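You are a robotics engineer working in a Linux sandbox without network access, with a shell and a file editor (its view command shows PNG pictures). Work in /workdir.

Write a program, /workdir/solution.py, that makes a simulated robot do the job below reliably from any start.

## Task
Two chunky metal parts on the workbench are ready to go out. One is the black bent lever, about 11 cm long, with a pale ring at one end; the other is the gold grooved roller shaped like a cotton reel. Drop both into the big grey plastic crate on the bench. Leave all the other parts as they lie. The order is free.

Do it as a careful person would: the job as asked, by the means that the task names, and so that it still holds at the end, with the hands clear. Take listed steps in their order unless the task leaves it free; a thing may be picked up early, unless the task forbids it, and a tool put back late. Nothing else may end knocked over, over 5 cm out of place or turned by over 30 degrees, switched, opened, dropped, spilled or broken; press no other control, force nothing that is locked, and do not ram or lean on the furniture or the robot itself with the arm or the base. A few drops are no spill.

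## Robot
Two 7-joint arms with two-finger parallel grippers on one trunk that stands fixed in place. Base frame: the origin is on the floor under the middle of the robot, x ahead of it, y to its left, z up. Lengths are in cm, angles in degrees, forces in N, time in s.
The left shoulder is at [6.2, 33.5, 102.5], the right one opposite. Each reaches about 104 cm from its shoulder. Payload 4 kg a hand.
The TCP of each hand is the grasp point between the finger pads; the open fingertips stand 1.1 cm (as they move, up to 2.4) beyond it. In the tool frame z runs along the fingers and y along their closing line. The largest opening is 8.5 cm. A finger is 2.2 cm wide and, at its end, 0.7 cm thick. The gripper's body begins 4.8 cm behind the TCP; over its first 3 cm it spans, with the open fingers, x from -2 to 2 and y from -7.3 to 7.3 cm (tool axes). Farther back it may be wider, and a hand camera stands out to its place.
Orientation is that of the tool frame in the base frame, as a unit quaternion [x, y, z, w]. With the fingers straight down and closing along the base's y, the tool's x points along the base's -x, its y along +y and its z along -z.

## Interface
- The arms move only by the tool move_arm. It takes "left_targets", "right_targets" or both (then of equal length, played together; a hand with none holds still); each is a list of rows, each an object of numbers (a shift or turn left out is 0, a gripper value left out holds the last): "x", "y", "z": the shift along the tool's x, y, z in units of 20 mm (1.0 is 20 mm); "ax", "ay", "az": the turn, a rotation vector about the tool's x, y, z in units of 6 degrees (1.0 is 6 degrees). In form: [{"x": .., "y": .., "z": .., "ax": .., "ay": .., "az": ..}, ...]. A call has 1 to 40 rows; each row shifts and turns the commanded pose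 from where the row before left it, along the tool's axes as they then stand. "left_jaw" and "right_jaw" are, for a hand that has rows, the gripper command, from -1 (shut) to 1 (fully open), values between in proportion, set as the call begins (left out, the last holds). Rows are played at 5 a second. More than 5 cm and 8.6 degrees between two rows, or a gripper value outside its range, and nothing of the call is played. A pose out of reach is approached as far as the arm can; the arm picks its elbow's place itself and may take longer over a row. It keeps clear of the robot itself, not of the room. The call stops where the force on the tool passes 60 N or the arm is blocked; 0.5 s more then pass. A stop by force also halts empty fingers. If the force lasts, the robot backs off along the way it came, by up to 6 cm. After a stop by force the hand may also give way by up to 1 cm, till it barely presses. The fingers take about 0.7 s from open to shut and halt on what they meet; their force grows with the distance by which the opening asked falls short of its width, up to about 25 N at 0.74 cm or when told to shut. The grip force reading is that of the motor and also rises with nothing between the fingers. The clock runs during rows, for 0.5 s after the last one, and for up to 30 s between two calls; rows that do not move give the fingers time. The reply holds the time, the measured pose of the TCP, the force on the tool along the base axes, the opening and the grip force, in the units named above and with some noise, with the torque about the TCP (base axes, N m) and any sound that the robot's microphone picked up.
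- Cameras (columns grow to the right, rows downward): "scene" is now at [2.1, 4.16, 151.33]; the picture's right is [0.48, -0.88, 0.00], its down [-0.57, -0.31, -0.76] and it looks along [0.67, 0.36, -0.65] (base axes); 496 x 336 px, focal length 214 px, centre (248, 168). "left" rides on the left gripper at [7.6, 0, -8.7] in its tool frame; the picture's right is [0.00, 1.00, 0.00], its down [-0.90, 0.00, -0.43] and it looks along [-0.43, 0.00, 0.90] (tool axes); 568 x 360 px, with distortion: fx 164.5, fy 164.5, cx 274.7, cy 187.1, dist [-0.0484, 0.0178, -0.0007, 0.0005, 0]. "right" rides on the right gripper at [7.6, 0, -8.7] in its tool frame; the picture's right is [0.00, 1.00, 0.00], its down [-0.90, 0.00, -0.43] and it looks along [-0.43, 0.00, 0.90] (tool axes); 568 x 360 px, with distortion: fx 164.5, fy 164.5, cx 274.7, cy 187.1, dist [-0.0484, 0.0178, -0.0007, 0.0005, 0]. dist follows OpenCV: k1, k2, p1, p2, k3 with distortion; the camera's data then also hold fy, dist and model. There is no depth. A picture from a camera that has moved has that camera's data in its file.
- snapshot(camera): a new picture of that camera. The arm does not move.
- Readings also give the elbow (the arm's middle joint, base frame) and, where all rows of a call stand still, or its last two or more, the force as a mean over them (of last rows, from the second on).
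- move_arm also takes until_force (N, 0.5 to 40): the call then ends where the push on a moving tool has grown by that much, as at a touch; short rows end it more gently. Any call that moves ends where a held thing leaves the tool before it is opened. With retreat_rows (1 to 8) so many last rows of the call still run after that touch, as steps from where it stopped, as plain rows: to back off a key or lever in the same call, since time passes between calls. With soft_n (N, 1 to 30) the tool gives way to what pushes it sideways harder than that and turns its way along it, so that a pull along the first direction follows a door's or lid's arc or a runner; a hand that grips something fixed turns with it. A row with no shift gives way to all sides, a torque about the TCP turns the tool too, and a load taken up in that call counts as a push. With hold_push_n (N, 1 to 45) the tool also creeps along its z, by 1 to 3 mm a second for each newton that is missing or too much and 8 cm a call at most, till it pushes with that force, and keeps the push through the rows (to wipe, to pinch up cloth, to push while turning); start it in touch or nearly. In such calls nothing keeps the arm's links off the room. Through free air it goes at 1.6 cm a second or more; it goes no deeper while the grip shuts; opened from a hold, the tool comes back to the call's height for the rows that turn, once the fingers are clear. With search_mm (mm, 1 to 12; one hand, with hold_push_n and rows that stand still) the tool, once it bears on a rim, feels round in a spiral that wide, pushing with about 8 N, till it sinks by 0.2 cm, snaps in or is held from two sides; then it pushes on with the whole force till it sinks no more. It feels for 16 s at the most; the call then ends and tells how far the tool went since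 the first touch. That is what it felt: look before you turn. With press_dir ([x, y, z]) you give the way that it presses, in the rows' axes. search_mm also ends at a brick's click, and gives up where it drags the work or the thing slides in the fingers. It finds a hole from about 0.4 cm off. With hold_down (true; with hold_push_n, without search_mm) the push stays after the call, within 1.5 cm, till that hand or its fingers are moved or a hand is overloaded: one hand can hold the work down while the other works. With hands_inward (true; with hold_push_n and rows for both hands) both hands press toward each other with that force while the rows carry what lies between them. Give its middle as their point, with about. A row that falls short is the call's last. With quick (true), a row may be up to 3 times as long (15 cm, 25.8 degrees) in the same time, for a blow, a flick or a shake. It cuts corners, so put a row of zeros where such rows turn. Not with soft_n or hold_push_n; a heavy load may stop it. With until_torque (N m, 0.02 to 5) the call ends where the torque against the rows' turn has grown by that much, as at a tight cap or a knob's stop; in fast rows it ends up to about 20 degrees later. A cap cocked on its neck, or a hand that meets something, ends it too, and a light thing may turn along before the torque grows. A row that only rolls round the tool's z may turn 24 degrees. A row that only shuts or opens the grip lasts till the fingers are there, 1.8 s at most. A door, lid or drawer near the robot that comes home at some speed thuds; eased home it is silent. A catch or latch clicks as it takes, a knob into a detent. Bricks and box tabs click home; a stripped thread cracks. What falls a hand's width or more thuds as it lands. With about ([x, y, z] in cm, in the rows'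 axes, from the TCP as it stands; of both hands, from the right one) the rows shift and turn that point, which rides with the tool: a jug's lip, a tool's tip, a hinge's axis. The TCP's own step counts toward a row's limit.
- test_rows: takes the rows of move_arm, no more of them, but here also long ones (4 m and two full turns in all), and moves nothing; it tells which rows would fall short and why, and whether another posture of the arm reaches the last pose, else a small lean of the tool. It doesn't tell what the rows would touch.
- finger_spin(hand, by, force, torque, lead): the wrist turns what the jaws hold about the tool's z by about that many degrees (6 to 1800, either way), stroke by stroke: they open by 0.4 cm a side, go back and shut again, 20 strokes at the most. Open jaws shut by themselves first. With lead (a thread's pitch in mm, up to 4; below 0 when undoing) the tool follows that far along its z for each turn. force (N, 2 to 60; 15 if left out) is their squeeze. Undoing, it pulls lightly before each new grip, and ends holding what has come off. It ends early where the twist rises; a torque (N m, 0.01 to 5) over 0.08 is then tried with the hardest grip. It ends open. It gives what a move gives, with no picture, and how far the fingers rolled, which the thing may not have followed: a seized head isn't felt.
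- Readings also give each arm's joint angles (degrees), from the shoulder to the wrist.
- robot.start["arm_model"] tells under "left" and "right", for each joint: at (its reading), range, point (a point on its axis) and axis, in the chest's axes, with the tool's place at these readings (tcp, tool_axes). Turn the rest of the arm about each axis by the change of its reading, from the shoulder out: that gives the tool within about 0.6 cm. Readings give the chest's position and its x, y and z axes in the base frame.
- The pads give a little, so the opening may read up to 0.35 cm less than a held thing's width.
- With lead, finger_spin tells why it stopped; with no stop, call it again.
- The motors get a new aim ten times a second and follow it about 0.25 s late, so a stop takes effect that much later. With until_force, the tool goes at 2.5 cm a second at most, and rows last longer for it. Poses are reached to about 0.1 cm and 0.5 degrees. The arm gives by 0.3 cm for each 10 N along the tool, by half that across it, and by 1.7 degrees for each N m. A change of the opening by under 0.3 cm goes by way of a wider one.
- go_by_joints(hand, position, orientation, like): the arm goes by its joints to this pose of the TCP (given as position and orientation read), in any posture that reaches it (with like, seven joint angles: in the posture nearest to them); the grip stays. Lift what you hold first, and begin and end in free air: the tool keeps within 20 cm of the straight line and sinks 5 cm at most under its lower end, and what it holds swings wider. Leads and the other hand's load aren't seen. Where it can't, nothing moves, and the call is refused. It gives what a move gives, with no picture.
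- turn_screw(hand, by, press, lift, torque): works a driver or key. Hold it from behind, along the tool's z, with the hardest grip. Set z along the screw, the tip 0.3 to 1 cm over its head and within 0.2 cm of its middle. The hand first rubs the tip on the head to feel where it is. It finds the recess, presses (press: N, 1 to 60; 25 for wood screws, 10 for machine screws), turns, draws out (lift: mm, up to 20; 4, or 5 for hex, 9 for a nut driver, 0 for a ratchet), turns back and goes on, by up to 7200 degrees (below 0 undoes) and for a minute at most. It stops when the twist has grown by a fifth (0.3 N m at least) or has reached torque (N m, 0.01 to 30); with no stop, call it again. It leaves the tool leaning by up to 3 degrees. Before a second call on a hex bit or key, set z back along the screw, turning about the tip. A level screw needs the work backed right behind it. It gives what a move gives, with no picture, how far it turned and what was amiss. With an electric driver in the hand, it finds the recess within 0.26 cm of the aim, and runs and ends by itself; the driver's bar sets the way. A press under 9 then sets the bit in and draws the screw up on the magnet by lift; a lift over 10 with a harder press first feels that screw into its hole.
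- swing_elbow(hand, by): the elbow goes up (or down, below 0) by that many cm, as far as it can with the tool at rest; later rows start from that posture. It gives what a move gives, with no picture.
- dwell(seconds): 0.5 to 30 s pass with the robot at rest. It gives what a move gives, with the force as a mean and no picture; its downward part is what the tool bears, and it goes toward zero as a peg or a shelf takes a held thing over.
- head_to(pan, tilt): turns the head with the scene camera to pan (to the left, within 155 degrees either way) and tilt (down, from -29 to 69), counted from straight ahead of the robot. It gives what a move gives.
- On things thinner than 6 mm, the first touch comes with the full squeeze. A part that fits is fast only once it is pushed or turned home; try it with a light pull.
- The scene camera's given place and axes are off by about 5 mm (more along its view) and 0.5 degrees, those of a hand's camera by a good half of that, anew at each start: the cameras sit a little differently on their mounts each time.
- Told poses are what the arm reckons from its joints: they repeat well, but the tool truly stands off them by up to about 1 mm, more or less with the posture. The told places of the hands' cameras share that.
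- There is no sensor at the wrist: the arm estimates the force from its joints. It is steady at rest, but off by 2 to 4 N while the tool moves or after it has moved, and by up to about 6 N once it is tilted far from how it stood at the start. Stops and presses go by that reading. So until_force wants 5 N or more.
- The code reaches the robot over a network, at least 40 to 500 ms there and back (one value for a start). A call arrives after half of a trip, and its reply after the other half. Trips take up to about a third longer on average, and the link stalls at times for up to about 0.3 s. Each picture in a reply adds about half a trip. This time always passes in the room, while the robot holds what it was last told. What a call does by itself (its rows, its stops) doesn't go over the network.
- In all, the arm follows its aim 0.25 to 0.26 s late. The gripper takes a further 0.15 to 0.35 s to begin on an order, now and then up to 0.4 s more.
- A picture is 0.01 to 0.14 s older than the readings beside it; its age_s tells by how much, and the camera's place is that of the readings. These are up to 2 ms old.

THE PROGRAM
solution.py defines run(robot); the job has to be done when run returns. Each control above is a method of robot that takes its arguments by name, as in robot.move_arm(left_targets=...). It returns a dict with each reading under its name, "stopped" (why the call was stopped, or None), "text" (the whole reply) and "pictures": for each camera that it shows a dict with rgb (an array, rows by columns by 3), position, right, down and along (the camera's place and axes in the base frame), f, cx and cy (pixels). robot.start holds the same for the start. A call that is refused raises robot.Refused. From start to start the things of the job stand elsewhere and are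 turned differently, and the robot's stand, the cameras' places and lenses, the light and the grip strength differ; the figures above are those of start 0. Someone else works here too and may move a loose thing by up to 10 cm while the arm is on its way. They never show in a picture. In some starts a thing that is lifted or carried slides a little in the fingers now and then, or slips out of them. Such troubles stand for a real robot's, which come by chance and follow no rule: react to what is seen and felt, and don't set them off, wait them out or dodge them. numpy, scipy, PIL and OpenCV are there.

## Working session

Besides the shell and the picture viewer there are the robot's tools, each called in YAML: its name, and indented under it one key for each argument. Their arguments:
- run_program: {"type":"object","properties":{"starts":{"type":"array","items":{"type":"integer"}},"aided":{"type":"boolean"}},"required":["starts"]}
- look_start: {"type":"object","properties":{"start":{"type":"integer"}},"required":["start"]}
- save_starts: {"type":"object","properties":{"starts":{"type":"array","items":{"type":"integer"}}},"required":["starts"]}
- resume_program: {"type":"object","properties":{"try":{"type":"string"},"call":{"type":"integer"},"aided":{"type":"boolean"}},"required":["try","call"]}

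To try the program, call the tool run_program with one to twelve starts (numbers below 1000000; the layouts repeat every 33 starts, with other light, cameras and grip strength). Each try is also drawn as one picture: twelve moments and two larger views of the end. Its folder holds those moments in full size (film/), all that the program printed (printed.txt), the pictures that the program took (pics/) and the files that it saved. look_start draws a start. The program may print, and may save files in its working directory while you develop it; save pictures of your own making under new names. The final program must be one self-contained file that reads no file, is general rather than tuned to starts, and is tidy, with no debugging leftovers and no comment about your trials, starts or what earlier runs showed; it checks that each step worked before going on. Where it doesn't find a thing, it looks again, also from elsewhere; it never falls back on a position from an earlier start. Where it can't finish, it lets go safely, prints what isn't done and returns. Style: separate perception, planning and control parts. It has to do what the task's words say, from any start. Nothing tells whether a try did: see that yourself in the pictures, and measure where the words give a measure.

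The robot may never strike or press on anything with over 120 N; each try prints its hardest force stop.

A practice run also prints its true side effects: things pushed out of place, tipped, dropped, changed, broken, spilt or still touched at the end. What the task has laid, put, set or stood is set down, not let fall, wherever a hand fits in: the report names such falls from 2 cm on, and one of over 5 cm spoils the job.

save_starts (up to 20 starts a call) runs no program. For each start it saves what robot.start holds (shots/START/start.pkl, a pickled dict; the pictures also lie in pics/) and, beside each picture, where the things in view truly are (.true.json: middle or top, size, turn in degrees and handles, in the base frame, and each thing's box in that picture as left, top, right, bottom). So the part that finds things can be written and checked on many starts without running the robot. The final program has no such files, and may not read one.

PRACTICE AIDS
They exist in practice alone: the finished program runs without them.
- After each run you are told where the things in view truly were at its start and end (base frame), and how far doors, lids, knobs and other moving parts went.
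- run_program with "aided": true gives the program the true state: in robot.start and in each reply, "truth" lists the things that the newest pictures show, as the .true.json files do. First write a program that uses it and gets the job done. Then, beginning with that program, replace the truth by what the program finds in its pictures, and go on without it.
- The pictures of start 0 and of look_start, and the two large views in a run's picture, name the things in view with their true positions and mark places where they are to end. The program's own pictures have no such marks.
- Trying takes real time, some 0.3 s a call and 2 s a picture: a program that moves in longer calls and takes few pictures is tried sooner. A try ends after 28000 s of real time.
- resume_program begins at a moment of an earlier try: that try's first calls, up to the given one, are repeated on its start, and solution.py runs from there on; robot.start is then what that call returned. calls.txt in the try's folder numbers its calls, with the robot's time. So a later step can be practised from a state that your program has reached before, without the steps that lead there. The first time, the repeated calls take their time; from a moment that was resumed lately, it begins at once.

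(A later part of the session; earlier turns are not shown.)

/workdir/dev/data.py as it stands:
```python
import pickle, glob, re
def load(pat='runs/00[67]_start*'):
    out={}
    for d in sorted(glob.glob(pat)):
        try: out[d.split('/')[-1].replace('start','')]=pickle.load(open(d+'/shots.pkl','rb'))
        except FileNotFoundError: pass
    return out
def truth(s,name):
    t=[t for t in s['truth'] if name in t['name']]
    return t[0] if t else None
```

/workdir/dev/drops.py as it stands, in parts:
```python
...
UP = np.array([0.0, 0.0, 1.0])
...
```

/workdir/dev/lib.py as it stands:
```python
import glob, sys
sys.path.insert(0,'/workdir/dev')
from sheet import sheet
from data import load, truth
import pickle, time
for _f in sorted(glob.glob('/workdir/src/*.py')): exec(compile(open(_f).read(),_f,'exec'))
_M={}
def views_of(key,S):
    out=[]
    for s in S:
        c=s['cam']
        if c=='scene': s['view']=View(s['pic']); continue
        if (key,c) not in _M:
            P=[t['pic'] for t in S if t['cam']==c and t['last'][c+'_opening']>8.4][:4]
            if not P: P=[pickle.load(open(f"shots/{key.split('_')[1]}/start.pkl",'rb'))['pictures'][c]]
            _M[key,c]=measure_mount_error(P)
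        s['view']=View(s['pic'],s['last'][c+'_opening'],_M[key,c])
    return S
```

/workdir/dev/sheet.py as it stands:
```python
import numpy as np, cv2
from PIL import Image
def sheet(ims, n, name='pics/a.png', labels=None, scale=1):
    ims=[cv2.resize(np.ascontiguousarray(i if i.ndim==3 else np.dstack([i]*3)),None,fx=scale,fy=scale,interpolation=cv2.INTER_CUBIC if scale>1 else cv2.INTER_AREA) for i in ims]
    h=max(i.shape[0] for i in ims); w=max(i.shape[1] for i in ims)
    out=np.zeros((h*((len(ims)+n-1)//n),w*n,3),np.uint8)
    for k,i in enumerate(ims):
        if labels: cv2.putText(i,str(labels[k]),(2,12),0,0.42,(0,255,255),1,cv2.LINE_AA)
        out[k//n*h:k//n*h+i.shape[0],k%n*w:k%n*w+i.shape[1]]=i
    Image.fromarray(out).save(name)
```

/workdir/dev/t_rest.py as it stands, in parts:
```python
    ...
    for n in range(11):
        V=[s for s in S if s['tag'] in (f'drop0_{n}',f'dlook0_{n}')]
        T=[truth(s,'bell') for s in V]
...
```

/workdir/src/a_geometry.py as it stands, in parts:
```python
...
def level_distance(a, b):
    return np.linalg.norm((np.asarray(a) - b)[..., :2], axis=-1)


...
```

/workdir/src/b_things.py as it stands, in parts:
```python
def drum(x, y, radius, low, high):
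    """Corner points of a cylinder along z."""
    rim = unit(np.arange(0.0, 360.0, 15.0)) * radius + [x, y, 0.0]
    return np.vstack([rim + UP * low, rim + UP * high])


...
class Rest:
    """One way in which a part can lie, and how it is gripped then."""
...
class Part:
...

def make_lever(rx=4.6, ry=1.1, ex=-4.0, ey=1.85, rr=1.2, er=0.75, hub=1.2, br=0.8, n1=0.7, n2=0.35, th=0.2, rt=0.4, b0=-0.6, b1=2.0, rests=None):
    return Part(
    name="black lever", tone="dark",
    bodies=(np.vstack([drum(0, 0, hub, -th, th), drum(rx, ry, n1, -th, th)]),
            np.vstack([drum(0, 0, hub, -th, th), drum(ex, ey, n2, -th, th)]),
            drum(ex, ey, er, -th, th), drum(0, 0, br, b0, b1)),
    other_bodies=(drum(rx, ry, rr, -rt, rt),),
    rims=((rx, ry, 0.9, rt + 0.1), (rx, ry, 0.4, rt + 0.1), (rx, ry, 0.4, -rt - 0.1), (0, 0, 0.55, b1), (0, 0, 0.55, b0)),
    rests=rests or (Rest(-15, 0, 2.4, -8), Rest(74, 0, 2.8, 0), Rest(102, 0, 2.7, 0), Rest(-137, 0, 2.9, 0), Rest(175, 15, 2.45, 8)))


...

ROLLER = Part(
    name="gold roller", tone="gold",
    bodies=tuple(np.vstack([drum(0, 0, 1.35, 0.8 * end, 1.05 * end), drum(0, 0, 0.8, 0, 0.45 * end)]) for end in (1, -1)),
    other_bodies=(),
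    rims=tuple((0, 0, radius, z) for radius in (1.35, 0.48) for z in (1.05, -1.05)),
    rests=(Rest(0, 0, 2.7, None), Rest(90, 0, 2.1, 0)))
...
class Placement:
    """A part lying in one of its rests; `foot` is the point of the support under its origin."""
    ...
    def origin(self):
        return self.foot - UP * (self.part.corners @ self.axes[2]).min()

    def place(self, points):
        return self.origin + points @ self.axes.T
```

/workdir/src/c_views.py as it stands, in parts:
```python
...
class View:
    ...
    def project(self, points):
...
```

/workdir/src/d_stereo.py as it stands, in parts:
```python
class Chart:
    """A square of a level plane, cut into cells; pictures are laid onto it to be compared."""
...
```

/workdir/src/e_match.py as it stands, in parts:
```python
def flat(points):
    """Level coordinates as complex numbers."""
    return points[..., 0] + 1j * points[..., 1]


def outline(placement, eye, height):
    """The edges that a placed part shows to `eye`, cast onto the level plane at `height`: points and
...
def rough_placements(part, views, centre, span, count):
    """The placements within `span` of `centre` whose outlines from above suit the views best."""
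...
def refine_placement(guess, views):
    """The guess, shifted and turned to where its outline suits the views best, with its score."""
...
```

```bash
cd /workdir && cat > dev/t_show.py <<'E'
from lib import *
D=load('runs/007_start5*'); 
for k,S in D.items():
    ims=[s['pic']['rgb'] for s in S if s['tag'] in ('scene','survey','hover0','look0','at0','hover1','look1','done1')]
    ims=[cv2.resize(np.asarray(i),(568,360)) for i in ims]
    sheet(ims[:9],3)
E
cd dev && cd .. && PYTHONPATH=dev python dev/t_show.py
```

```text
Traceback (most recent call last):
  File "/workdir/dev/t_show.py", line 1, in <module>
    from lib import *
  File "/workdir/dev/lib.py", line 3, in <module>
    from sheet import sheet
  File "/workdir/dev/sheet.py", line 1, in <module>
    import numpy as np, cv2
ModuleNotFoundError: No module named 'cv2'
```

View /workdir/pics/a.png

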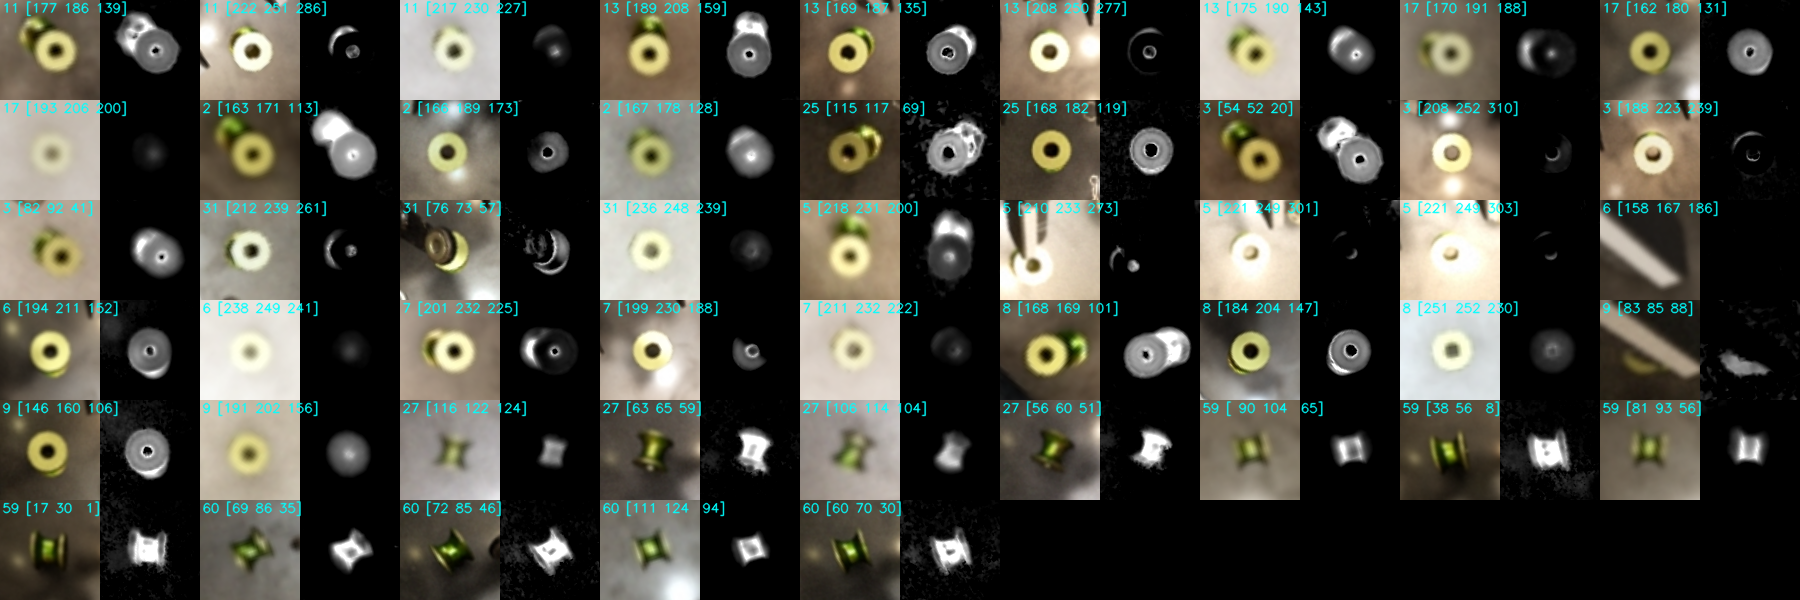

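```bash
cd /workdir && python dev/t_show.py
```

```text
(no output)
```

View /workdir/pics/a.png

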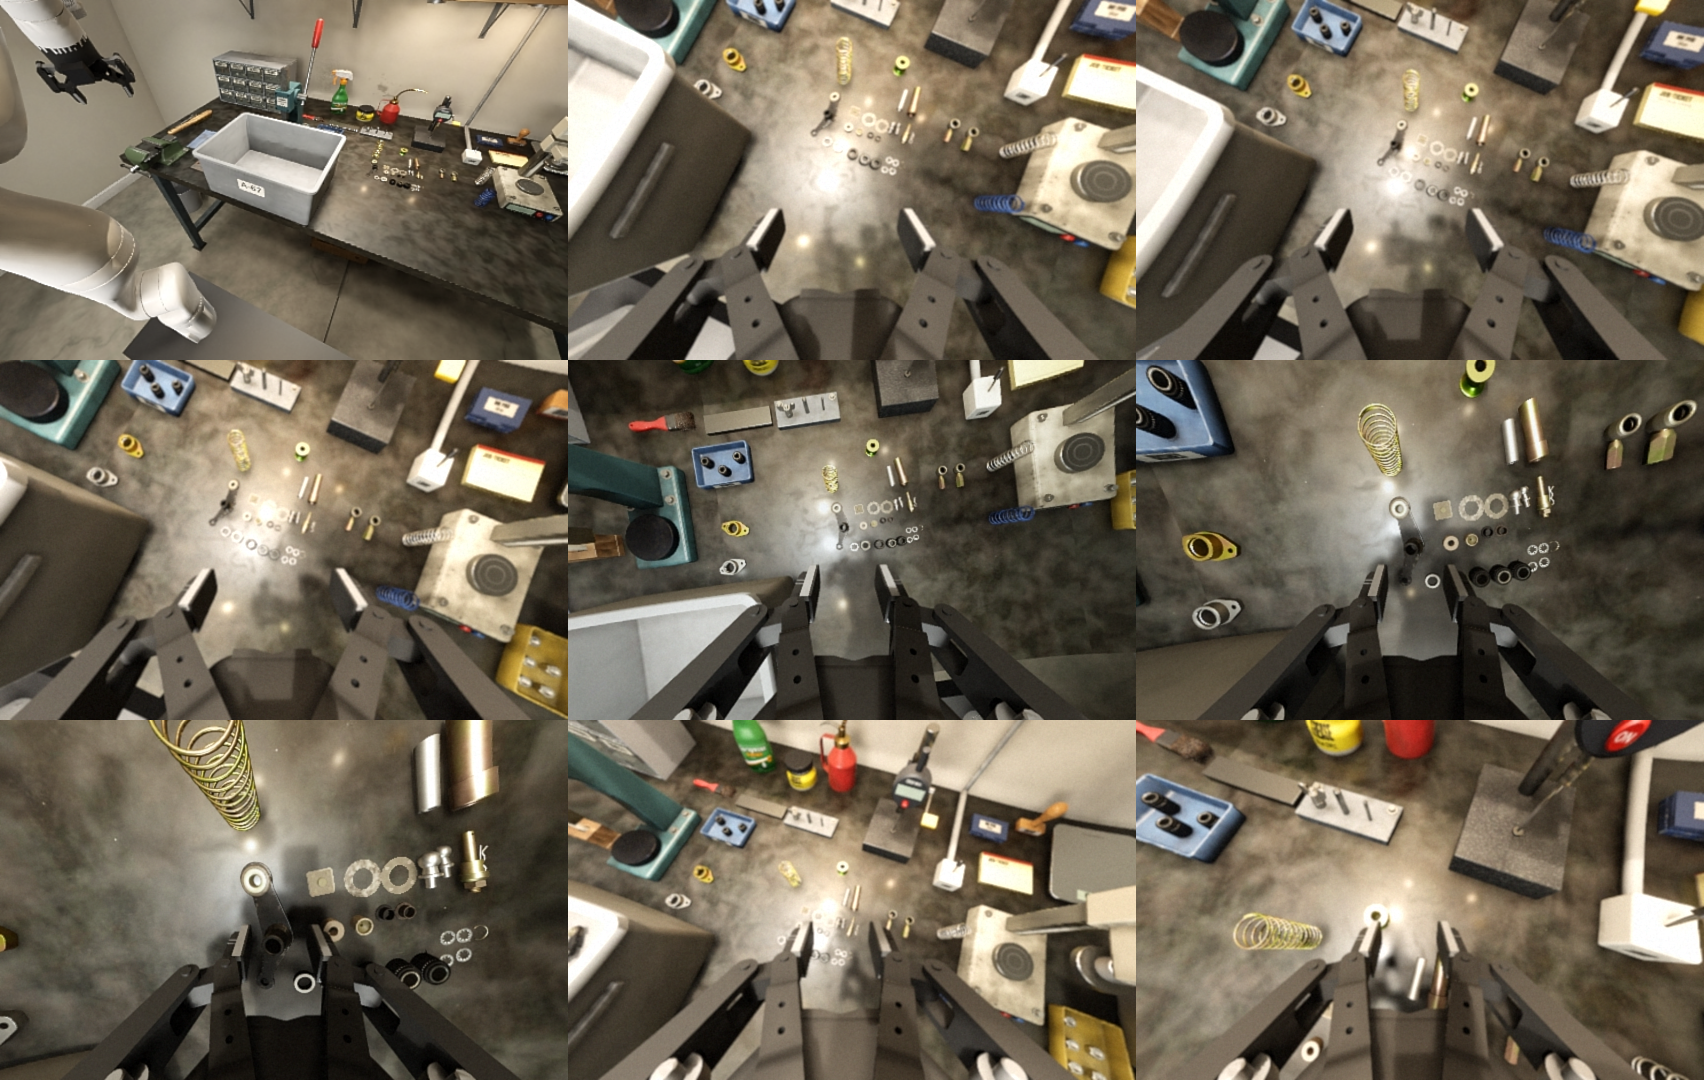

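```bash
cd /workdir && cat > dev/t_over.py <<'E'
from lib import *
D=load('runs/008*')
for k,S in D.items(): views_of(k,S)
R=pickle.load(open('dev/rests.pkl','rb'))
ims=[];L=[]
def overlay(p,v,size=7.0,cell=0.05):
    ch=Chart(p.foot+UP*1.1,int(2*size/cell),cell)
    im=ch.lay(v,v.rgb); im=np.clip((im/np.percentile(im,99))**0.7*255,0,255).astype(np.uint8)
    pts,_,toned=outline(p,v.origin,ch.centre[2]); q=(pts-flat(ch.centre))/cell
    for a,t in zip(q,toned):
        cv2.circle(im,(int(round(a.imag))+ch.cells//2,int(round(a.real))+ch.cells//2),0,(255,0,0) if t else (0,255,0),-1)
    return im
for tilt,k,n,roll,pitch,foot,yaw in R:
    V=[s for s in D[k] if s['tag']==f'dlook0_{n}']
    if not V: continue
    if sum(l.startswith(str(tilt)) for l in L)>=(4 if tilt==163 else 2): continue
    p=Placement(LEVER,Rest(roll,pitch,2,0),foot,yaw)
    ims.append(overlay(p,V[0]['view'])); L.append(f'{tilt} {k} {n}')
sheet(ims,4,labels=L)
E
python dev/t_over.py
```

```text
(no output)
```

View /workdir/pics/a.png

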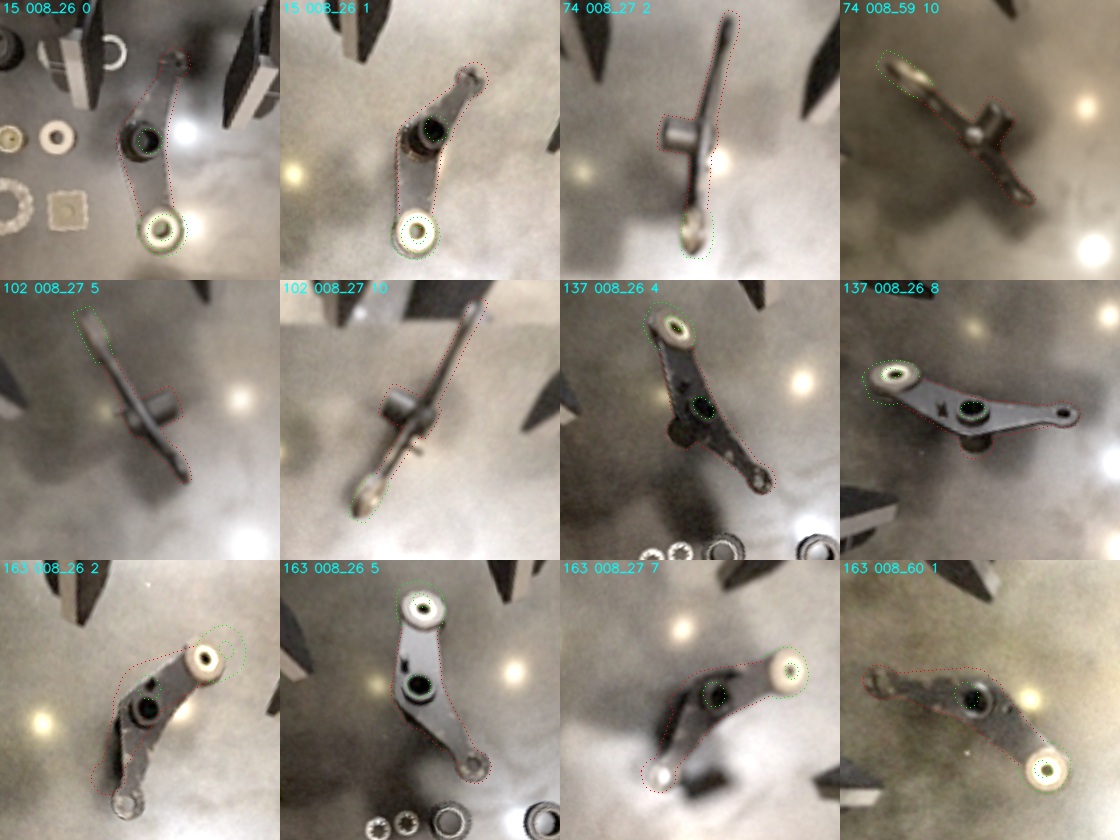

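```bash
cd /workdir && cat > dev/t_rest2.py <<'E'
from lib import *
D=load('runs/008*'); G={}
for k,S in D.items():
    views_of(k,S)
    for n in range(11):
        V=[s for s in S if s['tag'] in (f'drop0_{n}',f'dlook0_{n}')]
        T=[truth(s,'bell') for s in V]
        if T[0] and all(t and t['centre']==T[0]['centre'] for t in T): G.setdefault(T[0]['tilt'],[]).append((k,n,T[0],[s['view'] for s in V]))
print({t:len(g) for t,g in G.items()})
for k,n,t,V in G[163]:
    c=np.array([*t['centre'][:2],90.]); res=[]
    for pitch in (-20,-10,0,10,17,24):
        for roll in (165,175,185,195):
            part=replace(LEVER,rests=(Rest(roll,pitch,2,0),))
            res.append(refine_placement(rough_placements(part,V,c,2.5,1)[0],V))
    res.sort(key=lambda p:-p.score)
    print(k,n,t['centre'],t['foot_top_z'],[(p.rest.roll,p.rest.pitch,round(p.score,2)) for p in res[:3]],((t['centre']-res[0].origin)@res[0].axes).round(2))
E
time python dev/t_rest2.py
```

```text
{15: 19, 163: 4, 137: 6, 11: 2, 74: 2, 102: 9, 158: 1, 160: 1}
008_26 2 [63.5, -29.2, 91.3] [88.5, 94.2] [(175, 24, 0.4), (165, 24, 0.36), (185, 17, 0.35)] [1.07 0.78 1.06]
008_26 5 [70.1, -15.8, 91.3] [88.5, 94.2] [(195, 10, 0.5), (185, 17, 0.5), (185, 10, 0.49)] [0.6  0.69 0.6 ]
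008_27 7 [68.5, -23.0, 91.3] [88.5, 94.2] [(195, 10, 0.46), (185, 17, 0.46), (185, 10, 0.45)] [0.7  0.97 0.51]
008_60 1 [54.3, -28.0, 91.3] [88.5, 94.2] [(195, 10, 0.35), (185, 10, 0.34), (195, 17, 0.33)] [0.75 0.96 0.5 ]
real	0m9.353s
user	0m8.333s
sys	0m0.995s
```

```bash
cd /workdir && cat > dev/t_dims.py <<'E'
from lib import *
from scipy.optimize import minimize
D=load('runs/008*'); G={}
for k,S in D.items():
    views_of(k,S)
    for n in range(11):
        V=[s for s in S if s['tag'] in (f'drop0_{n}',f'dlook0_{n}')]
        T=[truth(s,'bell') for s in V]
        if T[0] and all(t and t['centre']==T[0]['centre'] for t in T): G.setdefault(T[0]['tilt'],[]).append((k,n,T[0],[s['view'] for s in V]))
rests={15:[-15,0],74:[74,10],102:[102,12],137:[-137,0],163:[190,14]}
dims=dict(rx=4.6, ry=1.1, ex=-4.0, ey=1.85, rr=1.2, er=0.75, hub=1.2, br=0.8, n1=0.7, n2=0.35, th=0.2, rt=0.4, b0=-0.6, b1=2.0)
cases=[]
for tilt in rests:
    for k,n,t,V in G[tilt][:4]:
        part=replace(LEVER,rests=(Rest(*rests[tilt],2,0),))
        cases.append([tilt,V,refine_placement(rough_placements(part,V,np.array([*t['centre'][:2],90.]),2.5,1)[0],V),t])
def ev(d,r,only=None):
    part=make_lever(**d)
    return [refine_placement(replace(p,part=part,rest=Rest(*r[t],2,0)),V) if only in (None,t) else p for t,V,p,_ in cases]
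sc=lambda P: np.mean([p.score for p in P])
best=sc([c[2] for c in cases]); print(best)
for it,st in enumerate((0.12,0.08,0.05)):
    for key in list(dims)+[(t,i) for t in rests for i in (0,1)]:
        for sg in (1,-1):
            d=dict(dims); r={t:list(v) for t,v in rests.items()}; only=None
            if isinstance(key,str): d[key]+=sg*st
            else: r[key[0]][key[1]]+=sg*st*30; only=key[0]
            P=ev(d,r,only)
            if sc(P)>best+1e-4:
                best=sc(P); dims,rests=d,r
                for c,p in zip(cases,P): c[2]=p
                break
    print(round(best,3),{k:round(v,2) for k,v in dims.items()},rests,flush=True)
for t,V,p,T in cases: print(t,round(p.score,2),((T['centre']-p.origin)@p.axes).round(2),round(p.origin[2],2))
E
time python dev/t_dims.py
```

```text
0.6242025418018232
0.653 {'rx': 4.48, 'ry': 0.98, 'ex': -3.88, 'ey': 1.73, 'rr': 1.08, 'er': 0.75, 'hub': 1.08, 'br': 0.8, 'n1': 0.82, 'n2': 0.35, 'th': 0.2, 'rt': 0.4, 'b0': -0.6, 'b1': 1.88} {15: [-15, 0], 74: [74, 10], 102: [98.4, 12], 137: [-133.4, 0], 163: [190, 14]}
0.66 {'rx': 4.48, 'ry': 0.98, 'ex': -3.88, 'ey': 1.73, 'rr': 1.08, 'er': 0.75, 'hub': 1.16, 'br': 0.8, 'n1': 0.9, 'n2': 0.35, 'th': 0.2, 'rt': 0.4, 'b0': -0.6, 'b1': 1.8} {15: [-15, 0], 74: [74, 10], 102: [98.4, 12], 137: [-133.4, 0], 163: [192.4, 11.6]}
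0.663 {'rx': 4.48, 'ry': 0.98, 'ex': -3.88, 'ey': 1.73, 'rr': 1.08, 'er': 0.75, 'hub': 1.16, 'br': 0.8, 'n1': 0.9, 'n2': 0.3, 'th': 0.15, 'rt': 0.4, 'b0': -0.6, 'b1': 1.8} {15: [-15, 0], 74: [74, 10], 102: [99.9, 10.5], 137: [-133.4, 0], 163: [192.4, 11.6]}
15 0.79 [0.49 0.6  0.35] 90.92
15 0.65 [0.56 0.62 0.35] 90.92
15 0.71 [0.73 0.87 0.42] 90.92
15 0.58 [0.34 0.91 0.43] 90.92
74 0.88 [0.44 0.62 0.49] 91.15
74 0.75 [0.52 0.66 0.4 ] 91.15
102 0.76 [0.68 0.75 0.43] 91.17
102 0.57 [0.46 0.72 0.46] 91.17
102 0.7 [0.51 0.73 0.48] 91.17
102 0.64 [0.53 0.73 0.47] 91.17
137 0.85 [0.64 0.63 0.5 ] 91.9
137 0.68 [0.82 0.76 0.37] 91.9
137 0.77 [0.48 0.79 0.33] 91.9
137 0.76 [0.49 0.71 0.42] 91.9
163 0.42 [0.7  0.79 0.36] 91.95
163 0.56 [0.67 0.57 0.42] 91.95
163 0.48 [0.82 1.06 0.28] 91.95
163 0.37 [0.6  0.8  0.38] 91.95
real	1m7.590s
user	1m4.001s
sys	0m1.134s
```

```bash
cd /workdir && python - <<'E'
import re
s=open('src/b_things.py').read()
a=s.index('def make_lever'); b=s.index('ROLLER = Part')
s=s[:a]+'''RING, EYE = (4.5, 1.0), (-3.9, 1.75)
LEVER = Part(
    name="black lever", tone="dark",
    bodies=(np.vstack([drum(0, 0, 1.16, -0.17, 0.17), drum(*RING, 0.9, -0.17, 0.17)]),
            np.vstack([drum(0, 0, 1.16, -0.17, 0.17), drum(*EYE, 0.32, -0.17, 0.17)]),
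            drum(*EYE, 0.75, -0.17, 0.17), drum(0, 0, 0.8, -0.6, 1.85)),
    other_bodies=(drum(*RING, 1.1, -0.4, 0.4),),
    rims=((*RING, 0.9, 0.5), (*RING, 0.4, 0.5), (*RING, 0.4, -0.5), (0, 0, 0.55, 1.85), (0, 0, 0.55, -0.6)),
    rests=(Rest(-15, 0, 2.4, -8), Rest(74, 10, 2.8, 0), Rest(100, 11, 2.7, 0), Rest(-134, 0, 2.9, 0),
           Rest(192, 12, 2.45, 8)))

'''+s[b:]
open('src/b_things.py','w').write(s)
E
cat > dev/t_glob.py <<'E'
from lib import *
D=load('runs/007*'); D.update(load('runs/008*'))
for k,S in D.items():
    views_of(k,S)
    for tag in sorted({s['tag'] for s in S if s['tag'].startswith(('survey','drop'))}):
        V=[s for s in S if s['tag']==tag]
        if tag.startswith('drop') and int(tag.split('_')[1])%3: continue
        views=[s['view'] for s in V]; v=views[1]
        c=np.array([*(v.origin+v.tool_axes[:,0]*8)[:2],90.])
        for part,name in ((LEVER,'bell'),(ROLLER,'grooved')):
            if tag.startswith('drop') and (tag[4]=='0')!=(part is LEVER): continue
            T=[t for t in (truth(s,name) for s in V) if t]
            t0=time.time()
            R=rough_placements(part,views,c,30,8); t1=time.time()
            P=[refine_placement(p,views) for p in R]
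            d=[level_distance(p.place(np.array([.58,.73,.42]) if part is LEVER else np.zeros(3)),T[0]['centre']) if T else 99 for p in P]
            tr=[(i,round(float(R[i].score),2),round(p.score,2),round(float(e),2),p.rest.roll) for i,(p,e) in enumerate(zip(P,d)) if e<1.2]
            fa=max([(round(p.score,2),p.foot[:2].round().tolist(),p.rest.roll) for p,e in zip(P,d) if e>=1.2])
            print(k,tag,name,T and (T[0]['tilt'],round(float(level_distance(v.origin,T[0]['centre'])))),tr,fa,round(t1-t0,1),round(time.time()-t1,1))
E
time python dev/t_glob.py
```

```text
007_11 survey bell (15, 11) [(0, 0.61, 0.9, 0.11, -15)] (0.67, [62.0, 4.0], -134) 1.2 0.3
007_11 survey grooved (0, 26) [(0, 0.67, 0.9, 0.25, 0), (3, 0.49, 0.91, 0.27, 0)] (0.54, [91.0, -7.0], 0) 0.3 0.1
007_13 survey bell (15, 11) [(0, 0.63, 0.89, 0.16, -15)] (0.49, [62.0, 14.0], -15) 1.1 0.3
007_13 survey grooved (0, 22) [(0, 0.67, 0.92, 0.1, 0), (3, 0.47, 0.92, 0.08, 0)] (0.53, [86.0, 3.0], 0) 0.2 0.1
007_17 survey bell (15, 11) [(0, 0.63, 0.84, 0.26, -15)] (0.54, [55.0, 13.0], -134) 1.1 0.2
007_17 survey grooved (0, 15) [(0, 0.61, 0.89, 0.27, 0)] (0.59, [81.0, 3.0], 0) 0.2 0.1
007_2 survey bell (15, 11) [(0, 0.61, 0.87, 0.14, -15)] (0.55, [60.0, 8.0], -134) 1.2 0.3
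007_2 survey grooved (0, 28) [(0, 0.76, 0.89, 0.18, 0), (1, 0.65, 0.9, 0.18, 0)] (0.56, [86.0, -2.0], 0) 0.2 0.1
007_25 survey bell (15, 11) [(0, 0.6, 0.88, 0.08, -15)] (0.6, [62.0, 3.0], -134) 1.3 0.2
007_25 survey grooved (0, 17) [(0, 0.63, 0.83, 0.11, 0)] (0.52, [91.0, -7.0], 0) 0.2 0.1
007_3 survey bell (15, 11) [(0, 0.62, 0.89, 0.36, -15)] (0.52, [55.0, 4.0], -134) 1.1 0.3
007_3 survey grooved (0, 30) [(0, 0.73, 0.85, 0.46, 0), (1, 0.61, 0.86, 0.46, 0)] (0.51, [81.0, -6.0], 0) 0.2 0.1
007_31 survey bell (15, 11) [(0, 0.61, 0.88, 0.16, -15)] (0.5, [64.0, 8.0], -134) 1.1 0.2
007_31 survey grooved (0, 9) [(1, 0.53, 0.92, 0.07, 0)] (0.54, [91.0, -2.0], 0) 0.2 0.1
007_5 survey bell (15, 11) [(0, 0.61, 0.88, 0.23, -15)] (0.51, [62.0, 14.0], -15) 1.2 0.2
007_5 survey grooved (0, 24) [(0, 0.63, 0.89, 0.1, 0), (2, 0.53, 0.87, 0.06, 0)] (0.5, [86.0, 3.0], 0) 0.2 0.1
007_6 survey bell (15, 11) [(0, 0.63, 0.88, 0.18, -15)] (0.7, [52.0, 3.0], -134) 1.0 0.2
007_6 survey grooved (0, 14) [(0, 0.73, 0.88, 0.25, 0)] (0.53, [81.0, -7.0], 0) 0.2 0.1
007_7 survey bell (15, 11) [(0, 0.61, 0.89, 0.02, -15)] (0.52, [59.0, 14.0], -134) 1.1 0.3
007_7 survey grooved (0, 15) [(0, 0.6, 0.93, 0.11, 0)] (0.52, [86.0, 3.0], 0) 0.2 0.1
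007_8 survey bell (15, 8) [(0, 0.63, 0.91, 0.12, -15)] (0.42, [47.0, -78.0], 74) 1.2 0.3
007_8 survey grooved (0, 25) [(0, 0.73, 0.92, 0.22, 0), (2, 0.52, 0.93, 0.21, 0)] (0.52, [59.0, -69.0], 0) 0.2 0.1
007_9 survey bell (15, 11) [(0, 0.62, 0.87, 0.41, -15)] (0.6, [52.0, 5.0], -134) 1.1 0.2
007_9 survey grooved (0, 16) [(2, 0.51, 0.74, 0.13, 0)] (0.57, [81.0, -2.0], 0) 0.2 0.1
008_26 drop0_0 bell (15, 1) [(0, 0.67, 0.85, 0.19, -15)] (0.54, [113.0, -14.0], 74) 1.1 0.3
008_26 drop0_3 bell (15, 1) [(0, 0.57, 0.73, 0.23, -15)] (0.48, [62.0, 9.0], -134) 1.2 0.2
008_26 drop0_6 bell (15, 1) [(1, 0.46, 0.57, 0.21, -15)] (0.51, [88.0, -16.0], 74) 1.1 0.2
008_26 drop0_9 bell (11, 1) [] (0.51, [65.0, 9.0], -134) 1.2 0.2
008_26 drop1_0 grooved (0, 1) [(0, 0.84, 0.94, 0.22, 0)] (0.44, [91.0, -1.0], 0) 0.2 0.1
008_26 drop1_3 grooved (180, 1) [(0, 0.74, 0.88, 0.19, 0)] (0.23, [83.0, -9.0], 0) 0.2 0.1
008_27 drop0_0 bell (15, 1) [(1, 0.58, 0.78, 0.18, -15)] (0.56, [114.0, -14.0], 74) 1.0 0.2
008_27 drop0_3 bell (15, 1) [(0, 0.65, 0.83, 0.27, -15)] (0.61, [89.0, -16.0], 100) 1.5 0.2
008_27 drop0_6 bell (15, 1) [(0, 0.72, 0.87, 0.22, -15)] (0.48, [89.0, -16.0], 74) 1.3 0.2
008_27 drop0_9 bell (15, 1) [(7, 0.44, 0.65, 0.24, -15)] (0.6, [89.0, -16.0], 100) 1.1 0.3
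008_27 drop1_0 grooved (0, 1) [] (0.48, [91.0, -1.0], 0) 0.3 0.1
008_27 drop1_3 grooved (90, 1) [(1, 0.51, 0.38, 0.26, 0)] (0.51, [85.0, 22.0], 0) 0.2 0.1
008_59 drop0_0 bell (15, 0) [(0, 0.62, 0.79, 0.01, -15)] (0.59, [112.0, -14.0], 74) 1.1 0.2
008_59 drop0_3 bell (15, 0) [(6, 0.5, 0.64, 0.12, -15)] (0.57, [87.0, -17.0], 74) 1.2 0.3
008_59 drop0_6 bell (15, 1) [(0, 0.62, 0.75, 0.02, -15)] (0.54, [88.0, -16.0], 100) 1.0 0.3
008_59 drop0_9 bell (102, 0) [(3, 0.55, 0.75, 0.1, 100)] (0.52, [61.0, 10.0], 74) 1.0 0.2
008_59 drop1_0 grooved (0, 0) [(0, 0.85, 0.93, 0.11, 0)] (0.46, [91.0, -2.0], 0) 0.2 0.1
008_59 drop1_3 grooved (90, 0) [(0, 0.62, 0.79, 0.15, 90)] (0.51, [90.0, -2.0], 0) 0.2 0.1
008_60 drop0_0 bell (15, 1) [(0, 0.65, 0.81, 0.08, -15)] (0.56, [114.0, -14.0], 74) 1.1 0.2
008_60 drop0_3 bell (15, 1) [(1, 0.54, 0.71, 0.12, -15)] (0.42, [88.0, -17.0], 74) 1.1 0.3
008_60 drop0_6 bell (160, 1) [(0, 0.59, 0.7, 0.07, 192)] (0.54, [88.0, -16.0], 100) 1.2 0.3
008_60 drop0_9 bell (102, 1) [(2, 0.57, 0.7, 0.02, 100)] (0.47, [55.0, 10.0], 74) 1.3 0.3
008_60 drop1_0 grooved (0, 1) [(0, 0.76, 0.92, 0.07, 0)] (0.44, [91.0, -2.0], 0) 0.3 0.1
008_60 drop1_3 grooved (180, 1) [(0, 0.75, 0.89, 0.09, 0)] (0.31, [76.0, -7.0], 0) 0.3 0.1
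real	0m50.907s
user	0m45.810s
sys	0m3.218s
```

```bash
cd /workdir && cat > dev/t_show.py <<'E'
from lib import *
D=load('runs/008*'); ims=[];L=[]
for k,tag,name in (('008_27','drop1_0','grooved'),('008_26','drop0_9','bell'),('008_26','drop0_6','bell')):
    for s in views_of(k,D[k]):
        if s['tag']==tag:
            im=np.array(s['pic']['rgb']); t=truth(s,name)
            if t: cv2.circle(im,tuple(int(x) for x in s['view'].project(np.array(t['centre']))),36,(255,0,0),1)
            ims.append(im); L.append(f"{k} {t and t['centre']} {s['view'].origin.round()}")
sheet(ims,3,labels=L)
E
python dev/t_show.py
```

```text
(no output)
```

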